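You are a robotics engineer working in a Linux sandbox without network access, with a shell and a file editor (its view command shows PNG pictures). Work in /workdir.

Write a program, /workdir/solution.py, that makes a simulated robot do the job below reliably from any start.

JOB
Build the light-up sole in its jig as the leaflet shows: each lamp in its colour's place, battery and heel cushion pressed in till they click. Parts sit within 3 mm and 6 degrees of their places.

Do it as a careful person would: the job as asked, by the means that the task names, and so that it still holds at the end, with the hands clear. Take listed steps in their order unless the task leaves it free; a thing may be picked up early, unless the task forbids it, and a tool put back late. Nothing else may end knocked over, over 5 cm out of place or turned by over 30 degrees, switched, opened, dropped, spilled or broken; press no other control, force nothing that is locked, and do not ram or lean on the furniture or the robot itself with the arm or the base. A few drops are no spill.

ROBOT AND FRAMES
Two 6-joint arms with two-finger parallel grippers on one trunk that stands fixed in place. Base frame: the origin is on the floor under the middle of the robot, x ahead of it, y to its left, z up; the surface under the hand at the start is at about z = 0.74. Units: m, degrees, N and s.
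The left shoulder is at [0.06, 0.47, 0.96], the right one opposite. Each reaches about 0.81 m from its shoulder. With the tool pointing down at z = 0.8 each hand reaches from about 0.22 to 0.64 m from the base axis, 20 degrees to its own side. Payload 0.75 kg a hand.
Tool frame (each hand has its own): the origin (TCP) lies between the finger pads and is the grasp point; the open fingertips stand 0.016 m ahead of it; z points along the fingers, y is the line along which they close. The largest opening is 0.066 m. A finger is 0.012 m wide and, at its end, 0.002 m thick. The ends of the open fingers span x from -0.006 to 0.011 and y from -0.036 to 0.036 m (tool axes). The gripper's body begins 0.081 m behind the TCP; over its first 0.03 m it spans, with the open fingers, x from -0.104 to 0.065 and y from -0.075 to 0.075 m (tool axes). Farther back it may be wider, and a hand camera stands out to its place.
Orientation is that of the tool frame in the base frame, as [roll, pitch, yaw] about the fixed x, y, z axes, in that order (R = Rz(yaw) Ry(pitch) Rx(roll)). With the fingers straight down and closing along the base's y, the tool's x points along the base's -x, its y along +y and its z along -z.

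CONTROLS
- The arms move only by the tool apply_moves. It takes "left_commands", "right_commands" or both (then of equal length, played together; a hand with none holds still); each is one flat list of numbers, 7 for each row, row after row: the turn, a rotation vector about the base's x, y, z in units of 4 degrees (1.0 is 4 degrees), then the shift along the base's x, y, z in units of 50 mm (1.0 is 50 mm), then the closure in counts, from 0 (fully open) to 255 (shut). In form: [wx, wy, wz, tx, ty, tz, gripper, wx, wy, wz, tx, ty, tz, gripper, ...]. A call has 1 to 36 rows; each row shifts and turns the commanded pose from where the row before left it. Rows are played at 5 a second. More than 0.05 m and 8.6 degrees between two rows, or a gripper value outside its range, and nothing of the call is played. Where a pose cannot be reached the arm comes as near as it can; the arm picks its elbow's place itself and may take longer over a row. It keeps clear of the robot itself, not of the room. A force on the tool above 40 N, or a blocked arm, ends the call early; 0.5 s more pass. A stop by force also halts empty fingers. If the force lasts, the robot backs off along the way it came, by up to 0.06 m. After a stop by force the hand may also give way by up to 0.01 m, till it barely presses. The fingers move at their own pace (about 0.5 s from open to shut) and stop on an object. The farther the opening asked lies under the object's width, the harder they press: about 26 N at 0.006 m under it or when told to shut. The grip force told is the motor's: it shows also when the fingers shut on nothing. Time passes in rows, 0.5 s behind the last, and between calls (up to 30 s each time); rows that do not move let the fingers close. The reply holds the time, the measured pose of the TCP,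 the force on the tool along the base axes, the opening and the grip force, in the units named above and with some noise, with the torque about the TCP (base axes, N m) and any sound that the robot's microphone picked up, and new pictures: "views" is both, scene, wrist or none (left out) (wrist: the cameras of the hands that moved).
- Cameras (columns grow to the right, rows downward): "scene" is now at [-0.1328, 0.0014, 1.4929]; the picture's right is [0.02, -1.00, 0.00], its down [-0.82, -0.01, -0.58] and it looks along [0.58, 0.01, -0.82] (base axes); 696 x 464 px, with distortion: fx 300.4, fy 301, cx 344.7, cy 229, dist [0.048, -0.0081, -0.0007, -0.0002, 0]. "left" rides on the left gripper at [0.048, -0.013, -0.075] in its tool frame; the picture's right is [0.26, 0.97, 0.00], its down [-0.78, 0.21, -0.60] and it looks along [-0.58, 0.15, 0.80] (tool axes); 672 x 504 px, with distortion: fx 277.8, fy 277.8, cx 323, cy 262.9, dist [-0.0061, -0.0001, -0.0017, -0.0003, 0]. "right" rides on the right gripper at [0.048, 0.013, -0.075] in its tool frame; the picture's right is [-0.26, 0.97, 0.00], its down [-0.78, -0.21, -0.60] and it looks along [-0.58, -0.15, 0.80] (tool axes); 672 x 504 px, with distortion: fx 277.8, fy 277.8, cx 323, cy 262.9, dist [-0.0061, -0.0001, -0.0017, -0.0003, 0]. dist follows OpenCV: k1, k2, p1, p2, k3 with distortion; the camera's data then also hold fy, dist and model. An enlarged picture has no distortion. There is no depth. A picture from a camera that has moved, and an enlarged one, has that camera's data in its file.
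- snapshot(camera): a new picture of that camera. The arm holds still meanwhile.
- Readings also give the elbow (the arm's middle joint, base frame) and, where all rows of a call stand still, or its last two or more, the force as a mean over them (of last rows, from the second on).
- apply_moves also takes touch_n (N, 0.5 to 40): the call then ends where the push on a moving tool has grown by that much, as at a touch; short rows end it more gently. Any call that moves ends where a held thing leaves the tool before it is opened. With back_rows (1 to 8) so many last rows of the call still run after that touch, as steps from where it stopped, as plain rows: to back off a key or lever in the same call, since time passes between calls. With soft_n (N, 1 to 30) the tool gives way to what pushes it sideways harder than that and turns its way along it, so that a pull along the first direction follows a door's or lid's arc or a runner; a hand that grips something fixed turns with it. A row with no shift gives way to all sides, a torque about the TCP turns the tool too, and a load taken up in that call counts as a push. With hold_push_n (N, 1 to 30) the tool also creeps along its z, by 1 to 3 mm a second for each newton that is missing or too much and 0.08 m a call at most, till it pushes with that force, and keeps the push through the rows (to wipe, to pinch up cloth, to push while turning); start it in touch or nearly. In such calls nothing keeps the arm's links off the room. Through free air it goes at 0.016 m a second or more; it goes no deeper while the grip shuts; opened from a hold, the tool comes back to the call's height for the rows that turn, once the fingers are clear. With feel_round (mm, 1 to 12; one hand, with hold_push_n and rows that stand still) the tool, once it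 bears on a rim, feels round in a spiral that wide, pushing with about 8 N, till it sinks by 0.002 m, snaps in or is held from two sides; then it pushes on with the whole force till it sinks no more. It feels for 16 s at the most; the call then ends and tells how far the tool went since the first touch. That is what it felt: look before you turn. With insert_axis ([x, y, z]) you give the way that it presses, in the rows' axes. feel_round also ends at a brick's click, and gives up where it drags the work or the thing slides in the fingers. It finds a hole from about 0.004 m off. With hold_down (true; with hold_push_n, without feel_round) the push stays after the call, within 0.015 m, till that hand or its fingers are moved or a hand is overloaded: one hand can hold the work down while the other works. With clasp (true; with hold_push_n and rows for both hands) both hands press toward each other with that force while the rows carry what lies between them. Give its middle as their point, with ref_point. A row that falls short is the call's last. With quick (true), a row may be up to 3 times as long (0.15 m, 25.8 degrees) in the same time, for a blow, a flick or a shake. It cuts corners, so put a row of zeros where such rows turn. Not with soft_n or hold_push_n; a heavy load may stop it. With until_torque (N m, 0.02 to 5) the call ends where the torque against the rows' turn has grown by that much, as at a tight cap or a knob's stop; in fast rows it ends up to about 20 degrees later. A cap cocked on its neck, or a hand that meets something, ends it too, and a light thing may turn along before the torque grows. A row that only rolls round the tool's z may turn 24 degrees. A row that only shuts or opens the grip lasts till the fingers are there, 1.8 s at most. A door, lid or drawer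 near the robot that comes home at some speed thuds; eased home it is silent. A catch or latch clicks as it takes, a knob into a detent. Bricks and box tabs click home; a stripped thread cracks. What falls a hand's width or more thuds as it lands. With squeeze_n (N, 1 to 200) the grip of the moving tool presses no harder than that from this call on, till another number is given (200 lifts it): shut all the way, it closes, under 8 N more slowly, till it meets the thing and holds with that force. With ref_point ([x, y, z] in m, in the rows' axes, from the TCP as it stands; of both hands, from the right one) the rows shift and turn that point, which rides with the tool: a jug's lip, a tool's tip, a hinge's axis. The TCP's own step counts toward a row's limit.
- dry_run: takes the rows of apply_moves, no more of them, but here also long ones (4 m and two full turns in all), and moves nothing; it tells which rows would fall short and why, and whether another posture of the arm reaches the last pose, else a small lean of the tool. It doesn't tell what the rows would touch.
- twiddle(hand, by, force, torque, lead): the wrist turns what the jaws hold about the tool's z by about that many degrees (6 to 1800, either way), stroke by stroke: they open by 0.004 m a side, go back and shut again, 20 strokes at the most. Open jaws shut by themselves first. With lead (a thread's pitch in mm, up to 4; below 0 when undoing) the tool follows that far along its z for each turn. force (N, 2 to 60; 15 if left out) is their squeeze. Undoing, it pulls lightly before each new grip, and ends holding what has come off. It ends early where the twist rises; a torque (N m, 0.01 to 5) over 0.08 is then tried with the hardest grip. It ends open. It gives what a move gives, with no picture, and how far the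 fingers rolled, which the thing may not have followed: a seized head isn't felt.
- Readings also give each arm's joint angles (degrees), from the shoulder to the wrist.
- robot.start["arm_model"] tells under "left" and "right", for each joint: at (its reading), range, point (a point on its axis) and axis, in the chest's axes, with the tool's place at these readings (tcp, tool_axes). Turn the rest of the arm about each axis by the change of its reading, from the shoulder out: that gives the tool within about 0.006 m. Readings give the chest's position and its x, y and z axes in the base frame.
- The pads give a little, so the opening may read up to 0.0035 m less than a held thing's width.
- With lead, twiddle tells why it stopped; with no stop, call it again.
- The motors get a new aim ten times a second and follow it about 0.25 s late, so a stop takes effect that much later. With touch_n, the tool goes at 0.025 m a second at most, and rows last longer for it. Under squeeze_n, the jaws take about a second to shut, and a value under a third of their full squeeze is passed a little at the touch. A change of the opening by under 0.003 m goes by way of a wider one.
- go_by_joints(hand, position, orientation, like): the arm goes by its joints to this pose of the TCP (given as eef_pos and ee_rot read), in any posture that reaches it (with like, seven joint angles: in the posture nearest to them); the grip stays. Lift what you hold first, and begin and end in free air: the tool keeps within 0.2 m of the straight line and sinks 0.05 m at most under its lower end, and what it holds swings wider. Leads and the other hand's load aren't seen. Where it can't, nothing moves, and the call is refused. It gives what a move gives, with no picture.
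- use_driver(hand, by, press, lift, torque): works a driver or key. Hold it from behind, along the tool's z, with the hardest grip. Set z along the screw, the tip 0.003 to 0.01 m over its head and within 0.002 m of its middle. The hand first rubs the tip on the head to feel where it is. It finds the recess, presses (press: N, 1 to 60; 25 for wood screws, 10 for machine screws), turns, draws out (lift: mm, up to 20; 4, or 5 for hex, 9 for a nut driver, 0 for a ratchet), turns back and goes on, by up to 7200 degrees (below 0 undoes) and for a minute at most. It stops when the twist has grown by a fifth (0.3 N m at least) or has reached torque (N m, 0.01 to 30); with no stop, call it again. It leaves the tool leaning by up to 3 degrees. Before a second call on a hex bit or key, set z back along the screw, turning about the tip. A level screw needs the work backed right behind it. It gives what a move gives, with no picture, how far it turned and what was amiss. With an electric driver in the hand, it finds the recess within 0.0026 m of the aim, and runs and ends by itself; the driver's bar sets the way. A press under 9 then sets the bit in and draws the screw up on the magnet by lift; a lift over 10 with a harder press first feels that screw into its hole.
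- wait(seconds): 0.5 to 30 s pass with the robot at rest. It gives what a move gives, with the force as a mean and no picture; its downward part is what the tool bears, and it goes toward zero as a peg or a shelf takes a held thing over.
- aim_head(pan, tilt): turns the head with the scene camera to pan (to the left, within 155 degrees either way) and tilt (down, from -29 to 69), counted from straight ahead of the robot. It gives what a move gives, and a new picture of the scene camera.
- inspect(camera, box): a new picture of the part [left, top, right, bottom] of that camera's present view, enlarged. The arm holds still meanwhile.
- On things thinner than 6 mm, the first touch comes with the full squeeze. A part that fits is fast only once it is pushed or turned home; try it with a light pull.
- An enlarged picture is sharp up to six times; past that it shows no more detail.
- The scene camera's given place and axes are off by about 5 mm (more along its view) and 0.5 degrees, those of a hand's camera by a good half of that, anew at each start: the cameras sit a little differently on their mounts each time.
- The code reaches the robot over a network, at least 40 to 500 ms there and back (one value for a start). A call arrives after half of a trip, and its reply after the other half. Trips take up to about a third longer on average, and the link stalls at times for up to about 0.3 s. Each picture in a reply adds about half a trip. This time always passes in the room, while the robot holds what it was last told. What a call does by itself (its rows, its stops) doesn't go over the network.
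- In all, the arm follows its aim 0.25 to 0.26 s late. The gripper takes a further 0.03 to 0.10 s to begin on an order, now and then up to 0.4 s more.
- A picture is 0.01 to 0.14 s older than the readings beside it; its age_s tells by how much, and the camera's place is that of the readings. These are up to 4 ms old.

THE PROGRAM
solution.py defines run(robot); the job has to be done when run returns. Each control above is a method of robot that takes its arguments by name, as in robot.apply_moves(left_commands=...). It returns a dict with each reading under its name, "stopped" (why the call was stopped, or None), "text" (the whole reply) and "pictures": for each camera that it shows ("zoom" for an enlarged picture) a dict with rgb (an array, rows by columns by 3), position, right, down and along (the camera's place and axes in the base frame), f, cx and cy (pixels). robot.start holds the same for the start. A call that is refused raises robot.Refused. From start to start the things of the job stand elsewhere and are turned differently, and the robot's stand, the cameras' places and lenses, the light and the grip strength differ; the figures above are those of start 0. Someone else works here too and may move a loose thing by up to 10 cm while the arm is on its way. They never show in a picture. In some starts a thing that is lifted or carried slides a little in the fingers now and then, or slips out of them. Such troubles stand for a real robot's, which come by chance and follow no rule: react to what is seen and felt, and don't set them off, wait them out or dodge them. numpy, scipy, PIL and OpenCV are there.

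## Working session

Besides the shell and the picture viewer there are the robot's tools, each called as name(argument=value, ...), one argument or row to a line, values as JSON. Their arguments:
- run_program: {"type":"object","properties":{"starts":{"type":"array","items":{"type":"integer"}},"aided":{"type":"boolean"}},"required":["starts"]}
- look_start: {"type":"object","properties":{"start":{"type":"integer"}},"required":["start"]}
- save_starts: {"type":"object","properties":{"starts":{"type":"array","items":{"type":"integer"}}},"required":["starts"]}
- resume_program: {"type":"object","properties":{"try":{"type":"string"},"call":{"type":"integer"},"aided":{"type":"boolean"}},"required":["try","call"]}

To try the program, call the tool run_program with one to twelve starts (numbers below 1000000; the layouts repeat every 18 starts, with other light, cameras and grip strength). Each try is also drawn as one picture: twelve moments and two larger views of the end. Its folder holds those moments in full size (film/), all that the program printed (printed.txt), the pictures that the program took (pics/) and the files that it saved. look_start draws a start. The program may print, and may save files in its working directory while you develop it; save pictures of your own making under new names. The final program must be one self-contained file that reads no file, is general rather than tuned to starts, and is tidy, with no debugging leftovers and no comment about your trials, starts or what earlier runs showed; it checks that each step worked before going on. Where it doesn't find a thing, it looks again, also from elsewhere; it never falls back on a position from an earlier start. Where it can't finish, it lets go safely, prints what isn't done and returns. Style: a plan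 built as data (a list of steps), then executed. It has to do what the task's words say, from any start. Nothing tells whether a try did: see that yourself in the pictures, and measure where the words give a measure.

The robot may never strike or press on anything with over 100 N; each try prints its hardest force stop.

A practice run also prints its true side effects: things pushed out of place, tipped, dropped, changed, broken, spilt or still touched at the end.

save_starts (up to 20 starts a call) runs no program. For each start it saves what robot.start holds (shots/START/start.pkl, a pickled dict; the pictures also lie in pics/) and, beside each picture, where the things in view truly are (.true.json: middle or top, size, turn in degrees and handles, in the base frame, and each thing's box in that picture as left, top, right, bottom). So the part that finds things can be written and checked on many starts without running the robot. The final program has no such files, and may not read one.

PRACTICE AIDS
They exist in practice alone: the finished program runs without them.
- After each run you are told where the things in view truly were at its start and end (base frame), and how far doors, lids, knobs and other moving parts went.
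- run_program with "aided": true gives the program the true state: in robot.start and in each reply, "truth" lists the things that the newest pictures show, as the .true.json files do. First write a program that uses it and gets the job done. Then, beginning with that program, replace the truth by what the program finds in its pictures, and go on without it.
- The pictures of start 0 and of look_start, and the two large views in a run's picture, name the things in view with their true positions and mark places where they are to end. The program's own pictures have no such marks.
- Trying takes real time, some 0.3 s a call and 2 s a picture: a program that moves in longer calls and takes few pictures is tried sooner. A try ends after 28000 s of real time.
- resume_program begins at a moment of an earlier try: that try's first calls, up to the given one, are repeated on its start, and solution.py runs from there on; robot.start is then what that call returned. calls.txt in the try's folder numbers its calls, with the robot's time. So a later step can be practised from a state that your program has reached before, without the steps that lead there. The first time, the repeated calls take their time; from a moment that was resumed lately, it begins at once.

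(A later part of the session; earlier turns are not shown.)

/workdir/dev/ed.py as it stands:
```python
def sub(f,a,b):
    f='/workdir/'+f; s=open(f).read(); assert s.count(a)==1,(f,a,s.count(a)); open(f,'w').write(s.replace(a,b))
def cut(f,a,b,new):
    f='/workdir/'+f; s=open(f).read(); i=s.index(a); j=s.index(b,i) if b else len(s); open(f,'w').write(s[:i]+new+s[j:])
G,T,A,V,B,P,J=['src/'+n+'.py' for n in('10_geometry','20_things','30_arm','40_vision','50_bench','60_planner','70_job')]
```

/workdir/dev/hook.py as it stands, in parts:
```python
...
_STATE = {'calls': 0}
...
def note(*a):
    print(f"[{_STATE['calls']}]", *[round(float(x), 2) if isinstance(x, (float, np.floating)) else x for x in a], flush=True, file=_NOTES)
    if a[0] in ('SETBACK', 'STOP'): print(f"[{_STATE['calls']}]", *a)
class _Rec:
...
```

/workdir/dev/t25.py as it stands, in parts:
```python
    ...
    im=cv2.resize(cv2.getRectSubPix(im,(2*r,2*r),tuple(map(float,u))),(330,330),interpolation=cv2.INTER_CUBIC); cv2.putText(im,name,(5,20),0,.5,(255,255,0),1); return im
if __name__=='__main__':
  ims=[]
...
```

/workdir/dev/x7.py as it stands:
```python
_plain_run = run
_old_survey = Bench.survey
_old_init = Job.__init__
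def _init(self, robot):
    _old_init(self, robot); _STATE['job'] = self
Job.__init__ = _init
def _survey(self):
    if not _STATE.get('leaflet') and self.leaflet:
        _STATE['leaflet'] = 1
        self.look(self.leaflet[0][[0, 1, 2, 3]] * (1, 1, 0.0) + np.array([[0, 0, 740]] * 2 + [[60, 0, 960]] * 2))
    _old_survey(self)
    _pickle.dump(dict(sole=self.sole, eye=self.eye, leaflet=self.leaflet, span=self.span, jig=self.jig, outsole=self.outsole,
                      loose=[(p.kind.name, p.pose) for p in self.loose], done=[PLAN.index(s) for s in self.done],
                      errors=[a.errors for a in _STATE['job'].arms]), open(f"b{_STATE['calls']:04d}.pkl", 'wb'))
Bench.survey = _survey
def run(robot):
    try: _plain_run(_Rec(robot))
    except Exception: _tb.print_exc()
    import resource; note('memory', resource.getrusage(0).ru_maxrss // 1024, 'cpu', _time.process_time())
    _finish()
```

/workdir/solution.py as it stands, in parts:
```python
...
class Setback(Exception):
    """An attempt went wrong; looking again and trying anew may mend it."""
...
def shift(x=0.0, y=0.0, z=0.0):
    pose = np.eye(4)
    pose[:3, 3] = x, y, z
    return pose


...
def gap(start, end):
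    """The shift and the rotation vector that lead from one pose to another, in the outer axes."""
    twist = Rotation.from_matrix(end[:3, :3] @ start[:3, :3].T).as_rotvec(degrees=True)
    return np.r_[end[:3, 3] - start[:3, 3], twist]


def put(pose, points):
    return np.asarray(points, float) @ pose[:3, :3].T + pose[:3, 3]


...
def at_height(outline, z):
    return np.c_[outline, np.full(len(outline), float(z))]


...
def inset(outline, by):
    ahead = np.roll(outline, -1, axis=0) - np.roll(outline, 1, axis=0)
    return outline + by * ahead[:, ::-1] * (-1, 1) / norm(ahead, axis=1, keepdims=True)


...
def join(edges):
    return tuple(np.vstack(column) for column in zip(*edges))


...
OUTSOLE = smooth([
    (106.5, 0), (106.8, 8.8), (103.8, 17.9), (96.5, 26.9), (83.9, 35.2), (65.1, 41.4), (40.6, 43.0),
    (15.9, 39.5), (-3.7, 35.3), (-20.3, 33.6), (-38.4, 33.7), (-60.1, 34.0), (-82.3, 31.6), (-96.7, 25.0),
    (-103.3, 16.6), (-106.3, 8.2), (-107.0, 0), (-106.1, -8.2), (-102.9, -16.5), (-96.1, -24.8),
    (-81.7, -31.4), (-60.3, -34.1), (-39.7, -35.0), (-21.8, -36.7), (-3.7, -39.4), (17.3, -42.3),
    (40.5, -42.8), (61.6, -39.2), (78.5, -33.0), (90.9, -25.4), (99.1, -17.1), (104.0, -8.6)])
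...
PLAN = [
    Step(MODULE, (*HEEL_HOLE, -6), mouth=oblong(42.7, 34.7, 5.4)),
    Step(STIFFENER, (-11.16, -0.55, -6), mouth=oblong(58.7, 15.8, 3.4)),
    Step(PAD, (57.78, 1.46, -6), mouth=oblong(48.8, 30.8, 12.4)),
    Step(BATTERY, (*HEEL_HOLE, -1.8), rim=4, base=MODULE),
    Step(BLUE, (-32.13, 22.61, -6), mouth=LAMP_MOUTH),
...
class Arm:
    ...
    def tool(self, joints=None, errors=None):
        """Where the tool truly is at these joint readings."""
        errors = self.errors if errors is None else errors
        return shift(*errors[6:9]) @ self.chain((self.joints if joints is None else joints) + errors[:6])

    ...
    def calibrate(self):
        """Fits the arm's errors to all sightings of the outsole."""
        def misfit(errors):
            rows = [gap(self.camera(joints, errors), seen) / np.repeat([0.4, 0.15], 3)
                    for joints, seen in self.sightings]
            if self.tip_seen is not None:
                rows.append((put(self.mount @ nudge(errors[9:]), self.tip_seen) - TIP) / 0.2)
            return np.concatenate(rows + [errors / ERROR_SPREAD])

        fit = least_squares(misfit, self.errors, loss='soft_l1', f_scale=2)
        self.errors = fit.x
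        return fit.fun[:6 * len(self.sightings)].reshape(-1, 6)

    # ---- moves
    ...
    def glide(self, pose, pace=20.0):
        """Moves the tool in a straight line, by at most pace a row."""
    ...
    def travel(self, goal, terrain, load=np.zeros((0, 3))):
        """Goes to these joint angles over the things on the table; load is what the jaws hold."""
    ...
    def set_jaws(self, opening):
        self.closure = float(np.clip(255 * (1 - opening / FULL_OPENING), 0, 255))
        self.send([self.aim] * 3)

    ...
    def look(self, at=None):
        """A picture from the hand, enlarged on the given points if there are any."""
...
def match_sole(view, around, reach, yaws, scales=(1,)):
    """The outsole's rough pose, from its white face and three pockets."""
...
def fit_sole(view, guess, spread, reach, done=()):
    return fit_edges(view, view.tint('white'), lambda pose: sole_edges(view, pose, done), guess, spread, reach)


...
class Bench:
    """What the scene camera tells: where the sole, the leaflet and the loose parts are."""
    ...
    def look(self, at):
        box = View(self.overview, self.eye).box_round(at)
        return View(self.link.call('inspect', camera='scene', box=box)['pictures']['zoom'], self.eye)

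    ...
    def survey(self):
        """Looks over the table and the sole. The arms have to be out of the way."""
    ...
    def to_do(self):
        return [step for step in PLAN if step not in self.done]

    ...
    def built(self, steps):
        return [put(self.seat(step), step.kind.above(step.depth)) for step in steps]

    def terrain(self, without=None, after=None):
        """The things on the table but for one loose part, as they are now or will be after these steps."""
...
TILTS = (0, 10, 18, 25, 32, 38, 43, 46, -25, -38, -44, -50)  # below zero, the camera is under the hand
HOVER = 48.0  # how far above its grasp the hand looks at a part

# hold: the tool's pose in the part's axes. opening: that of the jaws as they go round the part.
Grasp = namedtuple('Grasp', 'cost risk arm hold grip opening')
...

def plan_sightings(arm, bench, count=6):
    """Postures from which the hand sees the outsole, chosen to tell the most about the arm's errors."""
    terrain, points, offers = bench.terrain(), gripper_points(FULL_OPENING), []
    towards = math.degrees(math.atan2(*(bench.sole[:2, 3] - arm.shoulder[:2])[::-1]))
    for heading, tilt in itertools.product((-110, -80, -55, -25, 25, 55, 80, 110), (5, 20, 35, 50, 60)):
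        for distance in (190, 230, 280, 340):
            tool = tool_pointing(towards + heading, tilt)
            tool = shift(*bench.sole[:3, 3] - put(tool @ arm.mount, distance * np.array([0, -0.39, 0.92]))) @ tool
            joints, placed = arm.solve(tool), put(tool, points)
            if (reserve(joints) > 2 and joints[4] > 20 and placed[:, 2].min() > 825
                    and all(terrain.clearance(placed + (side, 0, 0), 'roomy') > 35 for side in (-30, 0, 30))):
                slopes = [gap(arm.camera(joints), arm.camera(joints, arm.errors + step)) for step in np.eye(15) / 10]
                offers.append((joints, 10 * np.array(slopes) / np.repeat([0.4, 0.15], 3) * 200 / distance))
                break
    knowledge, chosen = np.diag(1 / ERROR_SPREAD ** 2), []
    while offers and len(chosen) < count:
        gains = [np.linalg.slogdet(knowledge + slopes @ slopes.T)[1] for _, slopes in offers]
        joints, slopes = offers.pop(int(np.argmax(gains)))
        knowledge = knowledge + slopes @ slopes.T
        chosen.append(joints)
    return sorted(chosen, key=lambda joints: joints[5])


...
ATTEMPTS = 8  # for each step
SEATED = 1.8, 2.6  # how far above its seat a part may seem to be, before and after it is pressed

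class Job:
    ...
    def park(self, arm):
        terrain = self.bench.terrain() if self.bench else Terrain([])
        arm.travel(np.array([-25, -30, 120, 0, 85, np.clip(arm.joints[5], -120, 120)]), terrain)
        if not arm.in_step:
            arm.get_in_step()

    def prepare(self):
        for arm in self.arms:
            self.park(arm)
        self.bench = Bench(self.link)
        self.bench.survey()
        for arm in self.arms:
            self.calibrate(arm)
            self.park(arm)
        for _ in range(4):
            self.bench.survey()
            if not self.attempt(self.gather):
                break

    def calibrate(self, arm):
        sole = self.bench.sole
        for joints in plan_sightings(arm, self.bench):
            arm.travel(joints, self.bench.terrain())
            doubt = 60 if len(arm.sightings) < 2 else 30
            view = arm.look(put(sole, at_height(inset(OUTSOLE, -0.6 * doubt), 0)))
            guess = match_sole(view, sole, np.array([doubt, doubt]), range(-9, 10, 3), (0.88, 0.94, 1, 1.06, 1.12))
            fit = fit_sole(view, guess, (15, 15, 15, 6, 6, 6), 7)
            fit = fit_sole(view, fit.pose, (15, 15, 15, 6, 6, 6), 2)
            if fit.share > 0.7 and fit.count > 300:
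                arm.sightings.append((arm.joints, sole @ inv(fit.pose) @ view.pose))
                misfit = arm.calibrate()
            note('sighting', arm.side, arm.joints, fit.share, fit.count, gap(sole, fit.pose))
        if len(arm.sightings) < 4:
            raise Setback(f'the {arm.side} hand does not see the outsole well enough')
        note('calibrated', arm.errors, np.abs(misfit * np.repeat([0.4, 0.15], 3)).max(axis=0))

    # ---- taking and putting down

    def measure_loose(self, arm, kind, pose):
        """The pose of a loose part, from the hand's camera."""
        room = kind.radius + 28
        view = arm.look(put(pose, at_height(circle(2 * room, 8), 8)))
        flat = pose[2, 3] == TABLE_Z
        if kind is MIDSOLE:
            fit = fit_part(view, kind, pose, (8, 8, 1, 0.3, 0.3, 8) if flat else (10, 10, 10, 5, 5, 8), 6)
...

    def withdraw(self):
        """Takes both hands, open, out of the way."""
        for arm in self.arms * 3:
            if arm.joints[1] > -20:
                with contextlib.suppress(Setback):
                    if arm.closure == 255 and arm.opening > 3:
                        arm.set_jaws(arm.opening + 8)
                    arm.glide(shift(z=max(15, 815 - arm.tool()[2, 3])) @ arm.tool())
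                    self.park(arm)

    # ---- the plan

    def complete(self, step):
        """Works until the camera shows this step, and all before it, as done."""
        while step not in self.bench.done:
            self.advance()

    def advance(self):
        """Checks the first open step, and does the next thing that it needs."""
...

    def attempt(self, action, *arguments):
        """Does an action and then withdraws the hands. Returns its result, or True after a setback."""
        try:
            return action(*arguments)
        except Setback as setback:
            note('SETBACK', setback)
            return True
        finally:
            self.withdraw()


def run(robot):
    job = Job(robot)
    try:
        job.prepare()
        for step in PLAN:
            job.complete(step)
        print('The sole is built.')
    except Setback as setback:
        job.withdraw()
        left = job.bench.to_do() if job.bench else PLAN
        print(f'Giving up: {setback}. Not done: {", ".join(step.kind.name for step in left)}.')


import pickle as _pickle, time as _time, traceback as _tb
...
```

```bash
cd /workdir; for r in 026_start41 025_start47; do grep -B12 -A1 'jaws missed' runs/$r/notes.txt | grep -v ' rise ' | cut -c1-250; grep -A14 'jaws missed' runs/$r/notes.txt | grep PLAN | cut -c1-200; done; python3 - <<'EOF'
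import glob,re,collections, numpy as np
D=collections.defaultdict(list)
for d in sorted(glob.glob('runs/02[567]*')):
    for l in open(d+'/notes.txt'):
        m=re.match(r'\[\d+\] grip (\D+) (\S+) (\S+) (\S+)',l)
        if m: D[(m[1],m[2])].append((round(float(m[3])-float(m[2]),1)))
for k in sorted(D): print(k,len(D[k]),sorted(D[k])[:4],np.median(D[k]),sorted(D[k])[-3:])
EOF
```

```text
[39] sighting right [23.92 50.64 57.12 36.82 64.32 95.61] 0.99 720 [-0.25  0.73 -0.32  0.26 -0.14 -0.13]
[41] sighting right [ 30.66  57.5   35.72  18.19  78.23 113.73] 0.98 707 [-0.08  1.08 -0.43  0.16 -0.02 -0.11]
[41] calibrated [ 0.92  0.36 -0.14 -2.27 -2.6   0.37 -6.71  8.1   1.09  2.78  2.35 -1.59 -0.34  0.04 -0.  ] [0.59 0.37 0.58 0.23 0.09 0.13]
[48] PLAN flasher module left False 6.4 34 tilt 25.0 5.5 47 [276.04 185.18 740.  ] [ 39.95  32.08 112.04  29.19  51.07  49.58] [48.01 52.   70.16 -2.9  85.96  1.16]
[50] loose flasher module 1.0 143 [-0.03  0.1  -1.18  0.02 -0.    0.01] [-0.17  1.14  0.42]
[52]     sink 10.5 [ 1.12 -0.22 11.33 -0.25 -0.18 -0.2 ] [-0.18  0.41  0.31  0.05  0.09 -0.38]
[53]     sink 3 [ 1.42 -0.06  5.3  -0.24 -0.28 -0.2 ] [-0.23  0.17  0.26 -0.2   0.3  -0.26]
[54]     sink 1 [ 1.32  0.26  2.41 -0.15 -0.18 -0.02] [-0.35  0.21  0.27 -0.25  0.37 -0.22]
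[55]     sink 0 [ 1.38  0.26  1.07 -0.12 -0.23 -0.03] [-0.42  0.2   0.27 -0.35  0.38 -0.24]
[56]     sink -0.5 [ 1.14  0.34 -0.08 -0.11 -0.18 -0.03] [-0.5   0.27  0.24 -0.36  0.41 -0.32]
[57] grip flasher module 34 0.0 22.9
[58] SETBACK the jaws missed the flasher module
[63] PLAN flasher module right True 5.53 42 tilt 46.0 5.5 55 [271.19 102.72 740.  ] [53.18 67.61 46.4  51.8  73.19 74.28] [  52.66   68.59   40.55  -46.09   53.12 -101.81]
[437]     bear 1.5 [-0.57  0.4  -5.6   0.26 -0.02 -0.23] [-7.4  5.6  6.1]
[437] SET midsole 9 [-0.57  0.4  -5.6   0.26 -0.02 -0.23]
[443] DONE midsole
[446] PLAN heel cushion left True 0.89 30.2 tilt 25.0 6 43.2 [292.12  82.15 740.  ] [ 50.27  34.12 107.58  40.87  28.6   97.2 ] [ 35.17  61.64  42.92  18.83  59.16 130.01]
[448] loose heel cushion 1.0 95 [-0.    0.   -0.02  0.01 -0.    0.  ] [-0.94  0.06  0.  ]
[450]     sink 11 [ 0.66 -0.23 13.41 -0.25 -0.12 -0.05] [-0.16  0.17  0.46  0.14  0.15 -0.24]
[451]     sink 3 [ 0.68 -0.12  4.96 -0.25 -0.13  0.12] [-0.19  0.08  0.6   0.2   0.06 -0.2 ]
[452]     sink 1 [ 0.42  0.35  1.24 -0.11  0.    0.22] [-0.23  0.2   0.66  0.2   0.02 -0.09]
[453]     sink 0 [ 0.66  0.05  0.7  -0.17 -0.11  0.21] [-0.23  0.11  0.72  0.22 -0.11 -0.06]
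[454] grip heel cushion 30.2 0.2 22.1
[455] SETBACK the jaws missed the heel cushion
[474] PLAN heel cushion left True 1.57 30.2 tilt 32.0 6 43.2 [243.25 106.71 740.  ] [ 47.79  32.68 114.86  55.42  36.92  62.63] [ 32.3   62.75  43.14  29.6   60.17 112.73]
('battery', '16') 24 [-1.3, -1.3, -1.3, -1.3] -1.1 [-0.9, -0.9, -0.9]
('battery', '24') 16 [-1.3, -1.3, -1.3, -1.2] -1.2 [-1.0, -1.0, -0.9]
('blue lamp', '14') 74 [-1.9, -1.9, -1.9, -1.8] -1.5 [-1.1, -1.1, -1.1]
('flasher module', '34') 22 [-34.0, -1.6, -1.4, -1.4] -1.1 [-0.9, -0.9, -0.8]
('flasher module', '42') 26 [-1.6, -1.4, -1.4, -1.3] -1.2 [-1.0, -1.0, -1.0]
('forefoot pad', '30') 26 [-1.4, -1.3, -1.3, -1.3] -1.1 [-0.9, -0.9, -0.8]
('forefoot pad', '48') 33 [-1.5, -1.4, -1.3, -1.3] -1.1 [-0.9, -0.9, -0.7]
('green lamp', '14') 78 [-1.9, -1.9, -1.8, -1.8] -1.45 [-1.1, -1.1, -1.1]
('heel cushion', '30.2') 35 [-30.0, -2.3, -2.1, -2.1] -1.8 [-1.5, -1.4, -1.4]
('midsole', '21') 4 [-2.8, -2.6, -2.1, -1.1] -2.35 [-2.6, -2.1, -1.1]
('midsole', '58.5') 65 [-1.0, -1.0, -1.0, -0.9] -0.4 [0.2, 0.2, 0.4]
('red lamp', '14') 78 [-2.1, -1.8, -1.8, -1.8] -1.5 [-1.1, -1.1, -1.1]
('stiffener', '15') 32 [-1.5, -1.5, -1.4, -1.4] -1.15 [-0.9, -0.8, -0.6]
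('stiffener', '58') 9 [-1.4, -1.3, -1.3, -1.3] -1.3 [-1.1, -1.1, -1.1]
```

```bash
cd /workdir/dev; python3 - <<'EOF'
from ed import *
sub(A,"""        fit = least_squares(misfit, self.errors, loss='soft_l1', f_scale=2)
        self.errors = fit.x
        return fit.fun[:6 * len(self.sightings)].reshape(-1, 6)
""","""        self.errors = least_squares(misfit, self.errors, loss='soft_l1', f_scale=2).x
        note('errors', len(self.sightings), self.errors, np.abs(misfit(self.errors)[:6 * len(self.sightings)]).max())
""")
cut(J,"    def prepare(self):","    # ---- taking and putting down",'''    def prepare(self):
        """Clears the view, finds the things, calibrates the arms and brings awkward parts nearer."""
        self.withdraw()
        self.bench = Bench(self.link)
        self.bench.survey()
        for arm in self.arms * 3:
            if len(arm.sightings) < SIGHTINGS - 1:
                self.attempt(self.calibrate, arm)
        if min(len(arm.sightings) for arm in self.arms) < SIGHTINGS - 2:
            raise Setback('the hands do not see the outsole well enough')
        for _ in range(4):
            self.bench.survey()
            if not self.attempt(self.gather):
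                break

    def calibrate(self, arm):
        """Lets an arm learn its errors by looking at the outsole from several sides."""
        sole = self.bench.sole
        for joints in plan_sightings(arm, self.bench):
            arm.travel(joints, self.bench.terrain())
            doubt = 60 if len(arm.sightings) < 2 else 30
            view = arm.look(put(sole, at_height(inset(OUTSOLE, -0.6 * doubt), 0)))
            guess = match_sole(view, sole, np.array([doubt, doubt]), range(-9, 10, 3), (0.88, 0.94, 1, 1.06, 1.12))
            fit = fit_sole(view, guess, (15, 15, 15, 6, 6, 6), 7)
            fit = fit_sole(view, fit.pose, (15, 15, 15, 6, 6, 6), 2)
            note('sighting', arm.side, arm.joints, fit.share, fit.count, gap(sole, fit.pose))
            if fit.share > 0.7 and fit.count > 300:
                arm.sightings.append((arm.joints, sole @ inv(fit.pose) @ view.pose))
                arm.calibrate()

''')
sub(P,"def plan_sightings(arm, bench, count=6):","def plan_sightings(arm, bench):")
sub(P,"len(chosen) < count:","len(chosen) < SIGHTINGS:")
sub(P,"HOVER = 48.0  # how far above its grasp the hand looks at a part\n","HOVER = 48.0  # how far above its grasp the hand looks at a part\nSIGHTINGS = 6  # from how many postures each arm looks at the outsole\n")
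cut(J,"    def withdraw(self):","    # ---- the plan",'''    def withdraw(self):
        """Lets go, and takes both hands out of the way."""
        for arm in self.arms * 3:
            if arm.joints[1] > -20 or not arm.in_step:
                with contextlib.suppress(Setback):
                    if arm.closure == 255 and arm.opening > 3:
                        arm.set_jaws(arm.opening + 8)
                    if arm.tool()[2, 3] < 900:
                        arm.glide(shift(z=max(15, 815 - arm.tool()[2, 3])) @ arm.tool())
                    self.park(arm)

''')
cut(J,"    def attempt(self, action, *arguments):",None,'''    def attempt(self, action, *arguments):
        """Does an action and then withdraws the hands. Returns its result, or True after a setback."""
        try:
            return action(*arguments)
        except TROUBLES as trouble:
            note('SETBACK', trouble)
            print(f'Looking again: {trouble}.')
            return True
        finally:
            self.withdraw()


def run(robot):
    job = Job(robot)
    try:
        job.prepare()
        for step in PLAN:
            job.complete(step)
        print('The sole is built.')
    except TROUBLES as trouble:
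        job.withdraw()
        left = job.bench.to_do() if job.bench else PLAN
        print(f'Giving up: {trouble}. Not done: {", ".join(step.kind.name for step in left)}.')
''')
sub(J,"SEATED = 1.8, 2.6","TROUBLES = Setback, ArithmeticError, ValueError, cv2.error  # the last three: from a picture that defeats a fit\nSEATED = 1.8, 2.6")
sub('dev/hook.py',"if a[0] in ('SETBACK', 'STOP'): print(f\"[{_STATE['calls']}]\", *a)","if a[0] == 'SETBACK' and not isinstance(a[1], Setback): _tb.print_exc()")
EOF
cat > build.py <<'EOF'
"""Concatenate src into solution.py; with arguments, append dev files; without, strip the notes."""
import sys, glob, re
def text(extra=()):
    return ''.join(open(f).read() for f in sorted(glob.glob('/workdir/src/*.py')))+''.join('\n\n'+open(f).read() for f in extra)
if __name__=='__main__':
    t=text(sys.argv[1:])
    if len(sys.argv)==1: t=re.sub(r'^ +(note|_keep)\(.*\n','',t,flags=re.M)
    open('/workdir/solution.py','w').write(t); compile(t,'solution.py','exec'); print(t.count('\n'),'lines')
EOF
cd ..; python3 dev/build.py; grep -n 'note\|_keep' solution.py; awk 'length>120' solution.py | wc -l;  awk 'length>125 {print FILENAME": "FNR": "length}' solution.py
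```

```text
1594 lines
594:    """A picture, with the pose of its camera and a note of what is hidden in it."""
994:        self.take_note(found)
1007:    def take_note(self, found):
1040:                self.take_note([(0, self.settled(Part(kind, pose), self.close_up))])
1526:                self.bench.take_note(entry for entry in self.bench.parts_in(arm.look()) if entry[1].kind is kind)
9
solution.py: 279: 126
solution.py: 978: 126
solution.py: 1061: 126
```

```bash
cd /workdir; python3 dev/build.py dev/hook.py dev/x7.py; rm -rf runs/00* runs/01[0-8]*
```

```text
1671 lines
```

run_program(
  starts=[67,68,69,70,71,72,73,74,75,76,77,78],
)

```text
start 67: the program ran to its end; ended at 868 s after 502 calls; force stops 0; side effects: none; picture: runs/028_start67/film.png
truly, at the start (base frame, m): flasher module middle [0.341, 0.285, 0.745], turned -97.0 degrees; sole stiffener middle [0.49, 0.31, 0.747], turned 67.0 degrees; forefoot pad middle [0.657, 0.348, 0.747], turned 22.0 degrees; lamp capsule middle [0.434, 0.047, 0.747], turned -154.0 degrees; lamp capsule middle [0.615, -0.063, 0.747], turned 17.0 degrees; lamp capsule middle [0.41, 0.002, 0.747], turned -44.0 degrees; lamp capsule middle [0.7, 0.194, 0.747], turned 140.0 degrees; lamp capsule middle [0.386, 0.055, 0.747], turned -180.0 degrees; lamp capsule middle [0.536, -0.081, 0.747], turned -172.0 degrees; midsole middle [0.574, -0.269, 0.748], turned -143.0 degrees; flasher battery middle [0.53, 0.492, 0.745], turned -104.0 degrees; heel cushion middle [0.461, 0.163, 0.745], turned -55.0 degrees; outsole middle [0.555, 0.13, 0.755], turned -90.0 degrees
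truly, at the end (base frame, m): flasher module middle [0.554, 0.201, 0.761], turned -89.0 degrees; sole stiffener middle [0.553, 0.141, 0.763], turned 90.0 degrees; forefoot pad middle [0.556, 0.072, 0.763], turned -89.0 degrees; lamp capsule middle [0.582, 0.118, 0.763], turned -134.0 degrees; lamp capsule middle [0.523, 0.118, 0.763], turned 7.0 degrees; lamp capsule middle [0.577, 0.162, 0.763], turned -24.0 degrees; lamp capsule middle [0.525, 0.074, 0.763], turned 149.0 degrees; lamp capsule middle [0.529, 0.162, 0.763], turned -159.0 degrees; midsole middle [0.554, 0.129, 0.77], turned -89.0 degrees; heel cushion middle [0.553, 0.2, 0.78], turned -33.0 degrees
Looking again: the stiffener is no longer where it was.
The sole is built.

start 68: the program ran to its end; ended at 999 s after 501 calls; force stops 0; side effects: none; picture: runs/028_start68/film.png
truly, at the start (base frame, m): flasher module middle [0.559, 0.358, 0.745], turned -104.0 degrees; sole stiffener middle [0.391, 0.033, 0.747], turned 162.0 degrees; forefoot pad middle [0.672, 0.13, 0.747], turned 123.0 degrees; lamp capsule middle [0.399, -0.206, 0.747], turned -115.0 degrees; lamp capsule middle [0.457, -0.257, 0.747], turned 175.0 degrees; lamp capsule middle [0.648, -0.072, 0.747], turned 148.0 degrees; lamp capsule middle [0.503, -0.229, 0.747], turned 89.0 degrees; lamp capsule middle [0.426, -0.037, 0.747], turned 168.0 degrees; lamp capsule middle [0.574, -0.319, 0.747], turned -17.0 degrees; midsole middle [0.747, -0.295, 0.748], turned -11.0 degrees; flasher battery middle [0.489, 0.32, 0.745], turned -57.0 degrees; heel cushion middle [0.659, 0.212, 0.745], turned 172.0 degrees; outsole middle [0.555, 0.03, 0.755], turned -90.0 degrees
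truly, at the end (base frame, m): flasher module middle [0.554, 0.1, 0.761], turned -90.0 degrees; sole stiffener middle [0.553, 0.039, 0.763], turned 90.0 degrees; forefoot pad middle [0.556, -0.029, 0.763], turned 90.0 degrees; lamp capsule middle [0.529, 0.061, 0.763], turned -45.0 degrees; lamp capsule middle [0.524, 0.017, 0.763], turned 173.0 degrees; lamp capsule middle [0.525, -0.027, 0.763], turned 127.0 degrees; midsole middle [0.553, 0.029, 0.77], turned -89.0 degrees; flasher battery middle [0.554, 0.1, 0.766], turned -91.0 degrees; heel cushion middle [0.553, 0.1, 0.78], turned 162.0 degrees
The sole is built.

start 69: the program ran to its end; ended at 1421 s after 692 calls; force stops 0; side effects: none; picture: runs/028_start69/film.png
truly, at the start (base frame, m): flasher module middle [0.439, 0.112, 0.745], turned -7.0 degrees; sole stiffener middle [0.474, 0.4, 0.747], turned -40.0 degrees; forefoot pad middle [0.426, 0.249, 0.747], turned -153.0 degrees; lamp capsule middle [0.348, -0.005, 0.747], turned 160.0 degrees; lamp capsule middle [0.671, 0.199, 0.747], turned 24.0 degrees; lamp capsule middle [0.329, 0.175, 0.747], turned -7.0 degrees; lamp capsule middle [0.383, 0.11, 0.747], turned -174.0 degrees; lamp capsule middle [0.401, -0.032, 0.747], turned 20.0 degrees; lamp capsule middle [0.647, 0.101, 0.747], turned -53.0 degrees; midsole middle [0.674, -0.166, 0.748], turned 28.0 degrees; flasher battery middle [0.558, 0.529, 0.745], turned -86.0 degrees; heel cushion middle [0.332, 0.411, 0.745], turned 39.0 degrees; outsole middle [0.555, 0.23, 0.755], turned -90.0 degrees
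truly, at the end (base frame, m): flasher module middle [0.555, 0.3, 0.761], turned 90.0 degrees; lamp capsule middle [0.586, 0.174, 0.763], turned 35.0 degrees; lamp capsule middle [0.525, 0.174, 0.763], turned -56.0 degrees; lamp capsule middle [0.53, 0.262, 0.763], turned 16.0 degrees; lamp capsule middle [0.524, 0.218, 0.763], turned -12.0 degrees; midsole middle [0.554, 0.229, 0.77], turned -90.0 degrees; flasher battery middle [0.555, 0.3, 0.766], turned -90.0 degrees; heel cushion middle [0.554, 0.3, 0.78], turned -20.0 degrees
Looking again: the stiffener has been moved.
Looking again: the stiffener has been moved.
Looking again: the stiffener has been moved.
Looking again: the stiffener has been moved.
Looking again: the stiffener has been moved.
Putting the red lamp back: the red lamp does not go in.
Looking again: the left arm was stopped in row 8 (left hand): the held thing left the tool; the commanded pose is now the measured one.
Looking again: the right arm was stopped in row 6 (right hand): the held thing left the tool; the commanded pose is now the measured one.
The sole is built.

start 70: the program ran to its end; ended at 874 s after 492 calls; force stops 0; side effects: none; picture: runs/028_start70/film.png
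truly, at the start (base frame, m): flasher module middle [0.456, 0.129, 0.745], turned -72.0 degrees; sole stiffener middle [0.377, 0.099, 0.747], turned 145.0 degrees; forefoot pad middle [0.678, 0.231, 0.747], turned -64.0 degrees; lamp capsule middle [0.459, 0.077, 0.747], turned -88.0 degrees; lamp capsule middle [0.427, 0.205, 0.747], turned 109.0 degrees; lamp capsule middle [0.434, -0.083, 0.747], turned -156.0 degrees; lamp capsule middle [0.349, 0.17, 0.747], turned 38.0 degrees; lamp capsule middle [0.616, -0.052, 0.747], turned -148.0 degrees; lamp capsule middle [0.601, -0.156, 0.747], turned 14.0 degrees; midsole middle [0.499, -0.29, 0.748], turned -124.0 degrees; flasher battery middle [0.422, 0.407, 0.745], turned -97.0 degrees; heel cushion middle [0.488, 0.443, 0.745], turned -92.0 degrees; outsole middle [0.555, 0.13, 0.755], turned -90.0 degrees
truly, at the end (base frame, m): flasher module middle [0.555, 0.202, 0.761], turned -90.0 degrees; sole stiffener middle [0.553, 0.142, 0.763], turned -90.0 degrees; forefoot pad middle [0.555, 0.073, 0.763], turned -90.0 degrees; lamp capsule middle [0.581, 0.118, 0.763], turned -66.0 degrees; lamp capsule middle [0.585, 0.074, 0.763], turned 101.0 degrees; lamp capsule middle [0.524, 0.075, 0.763], turned -126.0 degrees; lamp capsule middle [0.577, 0.162, 0.763], turned 60.0 degrees; lamp capsule middle [0.529, 0.163, 0.763], turned -85.0 degrees; lamp capsule middle [0.523, 0.119, 0.763], turned 43.0 degrees; midsole middle [0.553, 0.131, 0.77], turned -90.0 degrees; flasher battery middle [0.555, 0.202, 0.766], turned -91.0 degrees; heel cushion middle [0.554, 0.202, 0.78], turned -143.0 degrees
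The sole is built.

start 71: the program ran to its end; ended at 912 s after 480 calls; force stops 0; side effects: none; picture: runs/028_start71/film.png
truly, at the start (base frame, m): flasher module middle [0.651, 0.117, 0.745], turned 161.0 degrees; sole stiffener middle [0.333, 0.322, 0.747], turned -59.0 degrees; forefoot pad middle [0.631, 0.549, 0.747], turned 36.0 degrees; lamp capsule middle [0.442, -0.004, 0.747], turned -82.0 degrees; lamp capsule middle [0.583, -0.08, 0.747], turned -75.0 degrees; lamp capsule middle [0.397, 0.189, 0.747], turned 63.0 degrees; lamp capsule middle [0.435, 0.05, 0.747], turned 124.0 degrees; lamp capsule middle [0.285, -0.041, 0.747], turned -160.0 degrees; midsole middle [0.573, -0.224, 0.748], turned -164.0 degrees; flasher battery middle [0.466, 0.38, 0.745], turned -65.0 degrees; heel cushion middle [0.525, 0.372, 0.745], turned 23.0 degrees; outsole middle [0.555, 0.13, 0.755], turned -90.0 degrees
truly, at the end (base frame, m): flasher module middle [0.555, 0.201, 0.761], turned 89.0 degrees; sole stiffener middle [0.554, 0.14, 0.763], turned 89.0 degrees; lamp capsule middle [0.53, 0.162, 0.763], turned 175.0 degrees; lamp capsule middle [0.524, 0.074, 0.763], turned -44.0 degrees; lamp capsule middle [0.578, 0.162, 0.763], turned 54.0 degrees; lamp capsule middle [0.582, 0.118, 0.763], turned 145.0 degrees; lamp capsule middle [0.524, 0.118, 0.763], turned -137.0 degrees; midsole middle [0.554, 0.13, 0.77], turned -90.0 degrees; heel cushion middle [0.555, 0.201, 0.78], turned 24.0 degrees
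The sole is built.

start 72: the program ran to its end; ended at 792 s after 466 calls; force stops 0; side effects: none; picture: runs/028_start72/film.png
truly, at the start (base frame, m): flasher module middle [0.403, 0.099, 0.745], turned 72.0 degrees; sole stiffener middle [0.588, 0.345, 0.747], turned 167.0 degrees; forefoot pad middle [0.655, 0.228, 0.747], turned -148.0 degrees; lamp capsule middle [0.352, -0.193, 0.747], turned 78.0 degrees; lamp capsule middle [0.499, 0.051, 0.747], turned 55.0 degrees; lamp capsule middle [0.535, -0.239, 0.747], turned 109.0 degrees; lamp capsule middle [0.408, -0.029, 0.747], turned 159.0 degrees; lamp capsule middle [0.459, -0.009, 0.747], turned -132.0 degrees; lamp capsule middle [0.444, -0.084, 0.747], turned -163.0 degrees; midsole middle [0.61, -0.269, 0.748], turned -93.0 degrees; flasher battery middle [0.526, 0.207, 0.745], turned -64.0 degrees; heel cushion middle [0.482, 0.104, 0.745], turned -2.0 degrees; outsole middle [0.605, 0.03, 0.755], turned -90.0 degrees
truly, at the end (base frame, m): flasher module middle [0.605, 0.1, 0.761], turned 90.0 degrees; sole stiffener middle [0.604, 0.04, 0.763], turned 91.0 degrees; forefoot pad middle [0.606, -0.03, 0.763], turned -90.0 degrees; lamp capsule middle [0.579, 0.061, 0.763], turned 128.0 degrees; lamp capsule middle [0.637, -0.027, 0.763], turned 57.0 degrees; lamp capsule middle [0.575, -0.027, 0.763], turned 132.0 degrees; lamp capsule middle [0.627, 0.061, 0.763], turned 168.0 degrees; lamp capsule middle [0.632, 0.017, 0.763], turned -142.0 degrees; lamp capsule middle [0.574, 0.017, 0.763], turned -152.0 degrees; midsole middle [0.605, 0.028, 0.77], turned -89.0 degrees; flasher battery middle [0.605, 0.1, 0.766], turned -90.0 degrees; heel cushion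 middle [0.604, 0.099, 0.78], turned -2.0 degrees
The sole is built.

start 73: the program ran to its end; ended at 998 s after 537 calls; force stops 0; side effects: none; picture: runs/028_start73/film.png
truly, at the start (base frame, m): flasher module middle [0.522, 0.222, 0.745], turned 109.0 degrees; sole stiffener middle [0.641, 0.236, 0.747], turned 179.0 degrees; forefoot pad middle [0.492, 0.312, 0.747], turned -132.0 degrees; lamp capsule middle [0.619, -0.251, 0.747], turned -71.0 degrees; lamp capsule middle [0.395, 0.023, 0.747], turned 58.0 degrees; lamp capsule middle [0.647, -0.204, 0.747], turned 80.0 degrees; lamp capsule middle [0.535, -0.27, 0.747], turned 128.0 degrees; lamp capsule middle [0.576, -0.165, 0.747], turned 132.0 degrees; lamp capsule middle [0.475, -0.055, 0.747], turned 158.0 degrees; midsole middle [0.371, -0.213, 0.748], turned 112.0 degrees; flasher battery middle [0.563, 0.382, 0.745], turned -112.0 degrees; heel cushion middle [0.762, 0.32, 0.745], turned 173.0 degrees; outsole middle [0.555, 0.03, 0.755], turned -90.0 degrees
truly, at the end (base frame, m): flasher module middle [0.555, 0.101, 0.761], turned 89.0 degrees; sole stiffener middle [0.554, 0.041, 0.763], turned 89.0 degrees; lamp capsule middle [0.53, 0.063, 0.763], turned -12.0 degrees; lamp capsule middle [0.585, -0.026, 0.763], turned 46.0 degrees; lamp capsule middle [0.524, -0.026, 0.763], turned 89.0 degrees; lamp capsule middle [0.523, 0.019, 0.763], turned 177.0 degrees; midsole middle [0.553, 0.031, 0.77], turned -90.0 degrees; heel cushion middle [0.554, 0.102, 0.78], turned 123.0 degrees
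The sole is built.

start 74: the program ran to its end; ended at 948 s after 509 calls; force stops 0; side effects: none; picture: runs/028_start74/film.png
truly, at the start (base frame, m): flasher module middle [0.442, 0.056, 0.745], turned 88.0 degrees; sole stiffener middle [0.405, 0.419, 0.747], turned -103.0 degrees; forefoot pad middle [0.576, 0.441, 0.747], turned -160.0 degrees; lamp capsule middle [0.383, -0.094, 0.747], turned 99.0 degrees; lamp capsule middle [0.458, 0.218, 0.747], turned -168.0 degrees; lamp capsule middle [0.325, -0.077, 0.747], turned 91.0 degrees; lamp capsule middle [0.459, -0.05, 0.747], turned -6.0 degrees; lamp capsule middle [0.424, 0.169, 0.747], turned 26.0 degrees; lamp capsule middle [0.307, 0.126, 0.747], turned -107.0 degrees; midsole middle [0.571, -0.237, 0.748], turned 46.0 degrees; flasher battery middle [0.578, 0.31, 0.745], turned -65.0 degrees; heel cushion middle [0.438, 0.295, 0.745], turned 112.0 degrees; outsole middle [0.555, 0.13, 0.755], turned -90.0 degrees
truly, at the end (base frame, m): flasher module middle [0.554, 0.2, 0.761], turned 90.0 degrees; sole stiffener middle [0.553, 0.14, 0.763], turned -90.0 degrees; forefoot pad middle [0.555, 0.071, 0.763], turned 90.0 degrees; lamp capsule middle [0.581, 0.117, 0.763], turned 120.0 degrees; lamp capsule middle [0.586, 0.073, 0.763], turned -178.0 degrees; lamp capsule middle [0.577, 0.161, 0.763], turned 130.0 degrees; lamp capsule middle [0.524, 0.073, 0.763], turned 19.0 degrees; lamp capsule middle [0.529, 0.161, 0.763], turned 15.0 degrees; lamp capsule middle [0.523, 0.117, 0.763], turned -78.0 degrees; midsole middle [0.553, 0.13, 0.77], turned -90.0 degrees; flasher battery middle [0.554, 0.2, 0.766], turned -90.0 degrees; heel cushion middle [0.553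, 0.201, 0.78], turned 140.0 degrees
Putting the blue lamp back: the blue lamp does not go in.
The sole is built.

start 75: the program ran to its end; ended at 948 s after 511 calls; force stops 0; side effects: none; picture: runs/028_start75/film.png
truly, at the start (base frame, m): flasher module middle [0.421, 0.102, 0.745], turned 93.0 degrees; sole stiffener middle [0.321, 0.323, 0.747], turned 24.0 degrees; forefoot pad middle [0.474, 0.218, 0.747], turned -114.0 degrees; lamp capsule middle [0.356, -0.268, 0.747], turned -108.0 degrees; lamp capsule middle [0.447, -0.206, 0.747], turned -166.0 degrees; lamp capsule middle [0.337, -0.081, 0.747], turned -168.0 degrees; lamp capsule middle [0.478, -0.171, 0.747], turned -153.0 degrees; lamp capsule middle [0.366, -0.232, 0.747], turned -45.0 degrees; midsole middle [0.582, -0.268, 0.748], turned -107.0 degrees; flasher battery middle [0.388, 0.339, 0.745], turned -71.0 degrees; heel cushion middle [0.636, 0.217, 0.745], turned -136.0 degrees; outsole middle [0.555, 0.03, 0.755], turned -90.0 degrees
truly, at the end (base frame, m): flasher module middle [0.554, 0.101, 0.761], turned 90.0 degrees; sole stiffener middle [0.553, 0.041, 0.763], turned 90.0 degrees; forefoot pad middle [0.556, -0.028, 0.763], turned -89.0 degrees; lamp capsule middle [0.529, 0.062, 0.763], turned 13.0 degrees; lamp capsule middle [0.525, -0.026, 0.763], turned -154.0 degrees; lamp capsule middle [0.577, 0.062, 0.763], turned -138.0 degrees; lamp capsule middle [0.581, 0.018, 0.763], turned -122.0 degrees; lamp capsule middle [0.523, 0.018, 0.763], turned 4.0 degrees; midsole middle [0.554, 0.03, 0.77], turned -89.0 degrees; flasher battery middle [0.554, 0.101, 0.766], turned -90.0 degrees; heel cushion middle [0.553, 0.101, 0.78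], turned -143.0 degrees
Looking again: the jaws missed the green lamp.
The sole is built.

start 76: the program ran to its end; ended at 1101 s after 518 calls; force stops 0; side effects: none; picture: runs/028_start76/film.png
truly, at the start (base frame, m): flasher module middle [0.599, 0.237, 0.745], turned 151.0 degrees; sole stiffener middle [0.362, 0.019, 0.747], turned -1.0 degrees; forefoot pad middle [0.707, 0.287, 0.747], turned 167.0 degrees; lamp capsule middle [0.448, -0.037, 0.747], turned 180.0 degrees; lamp capsule middle [0.39, -0.361, 0.747], turned -168.0 degrees; lamp capsule middle [0.33, -0.024, 0.747], turned 52.0 degrees; lamp capsule middle [0.433, -0.002, 0.747], turned 65.0 degrees; lamp capsule middle [0.454, -0.19, 0.747], turned 142.0 degrees; lamp capsule middle [0.379, -0.214, 0.747], turned -40.0 degrees; midsole middle [0.532, -0.341, 0.748], turned -84.0 degrees; flasher battery middle [0.398, 0.262, 0.745], turned -99.0 degrees; heel cushion middle [0.473, 0.242, 0.745], turned -49.0 degrees; outsole middle [0.555, -0.02, 0.755], turned -90.0 degrees
truly, at the end (base frame, m): flasher module middle [0.555, 0.051, 0.761], turned 90.0 degrees; sole stiffener middle [0.553, -0.01, 0.763], turned -90.0 degrees; forefoot pad middle [0.555, -0.079, 0.763], turned 90.0 degrees; lamp capsule middle [0.582, -0.033, 0.763], turned -178.0 degrees; lamp capsule middle [0.523, -0.033, 0.763], turned -157.0 degrees; lamp capsule middle [0.525, -0.077, 0.763], turned 21.0 degrees; lamp capsule middle [0.577, 0.011, 0.763], turned 75.0 degrees; lamp capsule middle [0.529, 0.012, 0.763], turned 172.0 degrees; lamp capsule middle [0.586, -0.076, 0.763], turned -21.0 degrees; midsole middle [0.555, -0.02, 0.77], turned -90.0 degrees; flasher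 battery middle [0.555, 0.051, 0.766], turned -90.0 degrees; heel cushion middle [0.555, 0.051, 0.78], turned -68.0 degrees
The sole is built.

start 77: the program ran to its end; ended at 1107 s after 549 calls; force stops 0; side effects: none; picture: runs/028_start77/film.png
truly, at the start (base frame, m): flasher module middle [0.276, 0.178, 0.745], turned 35.0 degrees; sole stiffener middle [0.522, 0.111, 0.747], turned -163.0 degrees; forefoot pad middle [0.714, 0.31, 0.747], turned -133.0 degrees; lamp capsule middle [0.459, 0.02, 0.747], turned 109.0 degrees; lamp capsule middle [0.444, -0.459, 0.747], turned -169.0 degrees; lamp capsule middle [0.431, -0.214, 0.747], turned 15.0 degrees; lamp capsule middle [0.548, -0.257, 0.747], turned 15.0 degrees; lamp capsule middle [0.446, -0.259, 0.747], turned -118.0 degrees; lamp capsule middle [0.435, -0.106, 0.747], turned 20.0 degrees; midsole middle [0.719, -0.402, 0.748], turned 175.0 degrees; flasher battery middle [0.411, 0.247, 0.745], turned -122.0 degrees; heel cushion middle [0.418, 0.083, 0.745], turned -23.0 degrees; outsole middle [0.555, -0.07, 0.755], turned -90.0 degrees
truly, at the end (base frame, m): flasher module middle [0.554, 0.0, 0.761], turned -89.0 degrees; sole stiffener middle [0.553, -0.061, 0.763], turned 91.0 degrees; forefoot pad middle [0.556, -0.129, 0.763], turned 91.0 degrees; lamp capsule middle [0.581, -0.083, 0.763], turned 89.0 degrees; lamp capsule middle [0.523, -0.084, 0.763], turned -146.0 degrees; lamp capsule middle [0.525, -0.128, 0.763], turned 26.0 degrees; lamp capsule middle [0.529, -0.039, 0.763], turned -104.0 degrees; lamp capsule middle [0.586, -0.127, 0.763], turned 1.0 degrees; midsole middle [0.554, -0.071, 0.77], turned -89.0 degrees; flasher battery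 middle [0.554, 0.0, 0.766], turned 91.0 degrees; heel cushion middle [0.553, 0.0, 0.78], turned -36.0 degrees
The sole is built.

start 78: the program ran to its end; ended at 933 s after 519 calls; force stops 0; side effects: none; picture: runs/028_start78/film.png
truly, at the start (base frame, m): flasher module middle [0.682, 0.234, 0.745], turned 149.0 degrees; sole stiffener middle [0.397, 0.274, 0.747], turned 3.0 degrees; forefoot pad middle [0.361, 0.366, 0.747], turned -91.0 degrees; lamp capsule middle [0.433, -0.078, 0.747], turned 142.0 degrees; lamp capsule middle [0.58, -0.227, 0.747], turned -180.0 degrees; lamp capsule middle [0.447, 0.055, 0.747], turned -84.0 degrees; lamp capsule middle [0.529, 0.307, 0.747], turned 174.0 degrees; lamp capsule middle [0.396, 0.085, 0.747], turned 106.0 degrees; lamp capsule middle [0.666, 0.073, 0.747], turned -49.0 degrees; midsole middle [0.709, -0.225, 0.748], turned 54.0 degrees; flasher battery middle [0.404, 0.342, 0.745], turned -97.0 degrees; heel cushion middle [0.421, 0.515, 0.745], turned 17.0 degrees; outsole middle [0.555, 0.13, 0.755], turned -90.0 degrees
truly, at the end (base frame, m): flasher module middle [0.556, 0.201, 0.761], turned 89.0 degrees; sole stiffener middle [0.554, 0.141, 0.763], turned 89.0 degrees; forefoot pad middle [0.555, 0.072, 0.763], turned -91.0 degrees; lamp capsule middle [0.531, 0.163, 0.763], turned 164.0 degrees; lamp capsule middle [0.524, 0.119, 0.763], turned -148.0 degrees; lamp capsule middle [0.578, 0.162, 0.764], turned -66.0 degrees; lamp capsule middle [0.525, 0.075, 0.763], turned 167.0 degrees; lamp capsule middle [0.582, 0.118, 0.763], turned 134.0 degrees; lamp capsule middle [0.586, 0.074, 0.764], turned 1.0 degrees; midsole middle [0.554, 0.131, 0.77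], turned -90.0 degrees; flasher battery middle [0.556, 0.201, 0.766], turned -91.0 degrees; heel cushion middle [0.555, 0.202, 0.78], turned -45.0 degrees
The sole is built.
```

```bash
cd /workdir; python3 dev/summ.py 028; grep -E 'stiffener' runs/028_start69/notes.txt | grep -v ' rise ' | cut -c1-230 | head -24
```

```text
028_start67
 [78]  stiffener    l c1 t25 d8 SETBACK the stiffener is no longer where it was
 [185] blue lamp    l c1 t18 d9.5 s3 h(1.0 -0.1,-0.0) h(0.9 0.0,0.0) b(1.0 0.1,0.3) SET n7 z-5.0
 [427] midsole      l c0 t25 d12 s6 h(1.0 1.7,0.5) h(1.0 0.0,0.0) b(0.9 -0.3,-0.6) SET n7 z-6.4
028_start68
028_start69
 [55]  flasher modu l c1 t25 d5.5 s6 h(1.0 0.1,-0.1) h(1.0 0.1,-0.1) b(1.0 0.6,1.0) SET n3 z-3.9 newcomer stiffener 0.35
 [102] stiffener    l c4 t43 d8 SETBACK the stiffener has been moved newcomer stiffener 0.35
 [123] stiffener    l c1 t25 d8 SETBACK the stiffener has been moved newcomer stiffener 0.35
 [144] stiffener    l c4 t18 d8 SETBACK the stiffener has been moved newcomer stiffener 0.35
 [165] stiffener    l c2 t32 d8 SETBACK the stiffener has been moved newcomer stiffener 0.35
 [186] stiffener    l c3 t10 d8 SETBACK the stiffener has been moved newcomer stiffener 0.35
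 [239] forefoot pad l c1 t25 d8 s4 h(1.0 -0.3,-0.3) h(1.0 0.2,0.3) b(0.9 0.1,0.7) SET n7 z-2.6 h(1.0 -0.1,0.0) b(0.9 0.5,0.4) SET n5 z-3.1
 [358] red lamp     l c1 t25 d9.5 s3 h(0.6 0.8,-0.0) h(0.6 0.1,0.1) b(1.0 -0.1,0.6) SET n7 z-1.8 h(0.7 0.3,0.1) b(0.9 1.0,-0.3) SET n7 z-2.2 SETBACK the left arm was stopped in row 8 (left hand): the held thing 
 [463] red lamp     r relay c7 t46 d9.5 s5 h(1.0 -0.1,-0.1)
 [573] midsole      r relay c4 t25 d12 s7 h(1.0 1.3,0.8) SETBACK the right arm was stopped in row 6 (right hand): the held thin
028_start70
028_start71
028_start72
 [80]  stiffener    l c8 t43 d8 s4 h(0.9 -0.9,0.0) h(0.9 0.1,-0.1) b(1.0 0.8,0.2) SET n2 z-4.9
 [258] green lamp   r c14 t43 d5.5 s4 h(1.0 0.8,0.1) h(1.0 0.0,0.0) b(1.0 0.4,-0.4) SET n2 z-5.6
028_start73
 [224] blue lamp    l c2 t32 d9.5 s13 h(1.0 0.9,-0.1) h(0.9 -0.4,-0.0) b(1.0 0.7,0.2) SET n1 z-4.2
 [404] blue lamp    r c1 t25 d9.5 s5 h(1.0 1.4,0.1) h(1.0 0.2,0.0) b(0.9 0.5,-0.4) SET n6 z-3.2
028_start74
 [334] blue lamp    l c1 t25 d9.5 s6 h(1.0 1.3,0.0) h(0.7 1.7,0.1) b(1.0 0.3,0.8) SET n7 z-2.3 h(0.6 0.1,0.2) b(1.0 -0.1,0.8) SET n7 z-2.5
028_start75
 [285] green lamp   r c3 t32 d9.5 s3 SETBACK the jaws missed the green lamp
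028_start76
028_start77
 [454] midsole      r c5 t43 d12 s7 h(1.0 0.6,-0.8) h(0.9 -0.1,-0.0) b(1.0 -0.0,-0.4) SET n5 z-4.9 PRESS
028_start78
 [45]  green lamp   l relay c12 t50 d5.5 s5 h(1.0 -1.2,0.1)
 [439] midsole      l c1 t25 d12 s8 h(1.0 -0.2,0.2) h(1.0 -0.0,0.0) b(0.8 -0.3,0.4) SET n6 z-7.3
[87] newcomer stiffener 0.35
[102] PLAN stiffener left True 3.59 15 tilt 43.0 8 28 [458.1  410.88 740.  ] [ -9.46  33.9  121.08  77.49  41.32  36.72] [10.51 50.23 78.   50.03 58.06 65.82]
[104] loose stiffener 0.99 134 [ 0.04 -0.17 -0.56 -0.02  0.05  0.  ] [ 5.22 -5.44 20.3 ]
[104] SETBACK the stiffener has been moved
[109] newcomer stiffener 0.35
[123] PLAN stiffener left True 1.3 15 tilt 25.0 8 28 [459.1  413.22 740.  ] [ -1.51  29.77 116.52  44.51  31.25  75.07] [16.66 47.82 74.28 26.95 55.49 87.32]
[125] loose stiffener 1.0 139 [-0.01 -0.07 -0.49 -0.04 -0.02 -0.01] [ 4.22 -7.75 20.29]
[125] SETBACK the stiffener has been moved
[130] newcomer stiffener 0.35
[144] PLAN stiffener left True 3.93 15 tilt 18.0 8 28 [458.75 412.29 740.  ] [ 16.32  39.95  92.17 -17.26  62.3  -38.03] [ 31.88  60.99  45.7  -18.43  83.68 -57.56]
[146] loose stiffener 1.0 139 [ 0.14 -0.08 -0.63  0.06  0.06  0.  ] [ 4.99 -6.73 20.2 ]
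[146] SETBACK the stiffener has been moved
[151] newcomer stiffener 0.35
[165] PLAN stiffener left True 2.44 15 tilt 32.0 8 28 [458.06 411.36 740.  ] [ -4.54  30.66 118.97  60.23  33.37  57.58] [14.15 48.25 76.24 36.27 55.41 78.64]
[167] loose stiffener 1.0 139 [ 0.08 -0.19 -0.74 -0.02  0.02 -0.01] [ 5.34 -6.12 20.25]
[167] SETBACK the stiffener has been moved
[172] newcomer stiffener 0.35
[186] PLAN stiffener left True 3.24 15 tilt 10.0 8 28 [458.11 411.84 740.  ] [  5.43  30.14 110.43  11.68  35.39 111.1 ] [ 22.04  49.09  68.09   7.93  60.42 104.25]
[188] loose stiffener 1.0 139 [-0.01  0.   -0.33 -0.05 -0.06 -0.01] [ 4.92 -6.65 20.25]
[188] SETBACK the stiffener has been moved
[193] newcomer stiffener 0.35
[207] PLAN stiffener left True 3.29 58 tilt 25.0 8 66.0 [459.02 411.82 740.  ] [ 20.13  28.74 118.79 -53.44  27.07 -81.88] [  30.51   39.82   90.54  -27.3    30.49 -132.98]
[209] loose stiffener 1.0 139 [ 0.06 -0.09 -0.7   0.03  0.04 -0.01] [ 4.27 -6.07 14.26]
[216] grip stiffener 58 56.9 27.5
```

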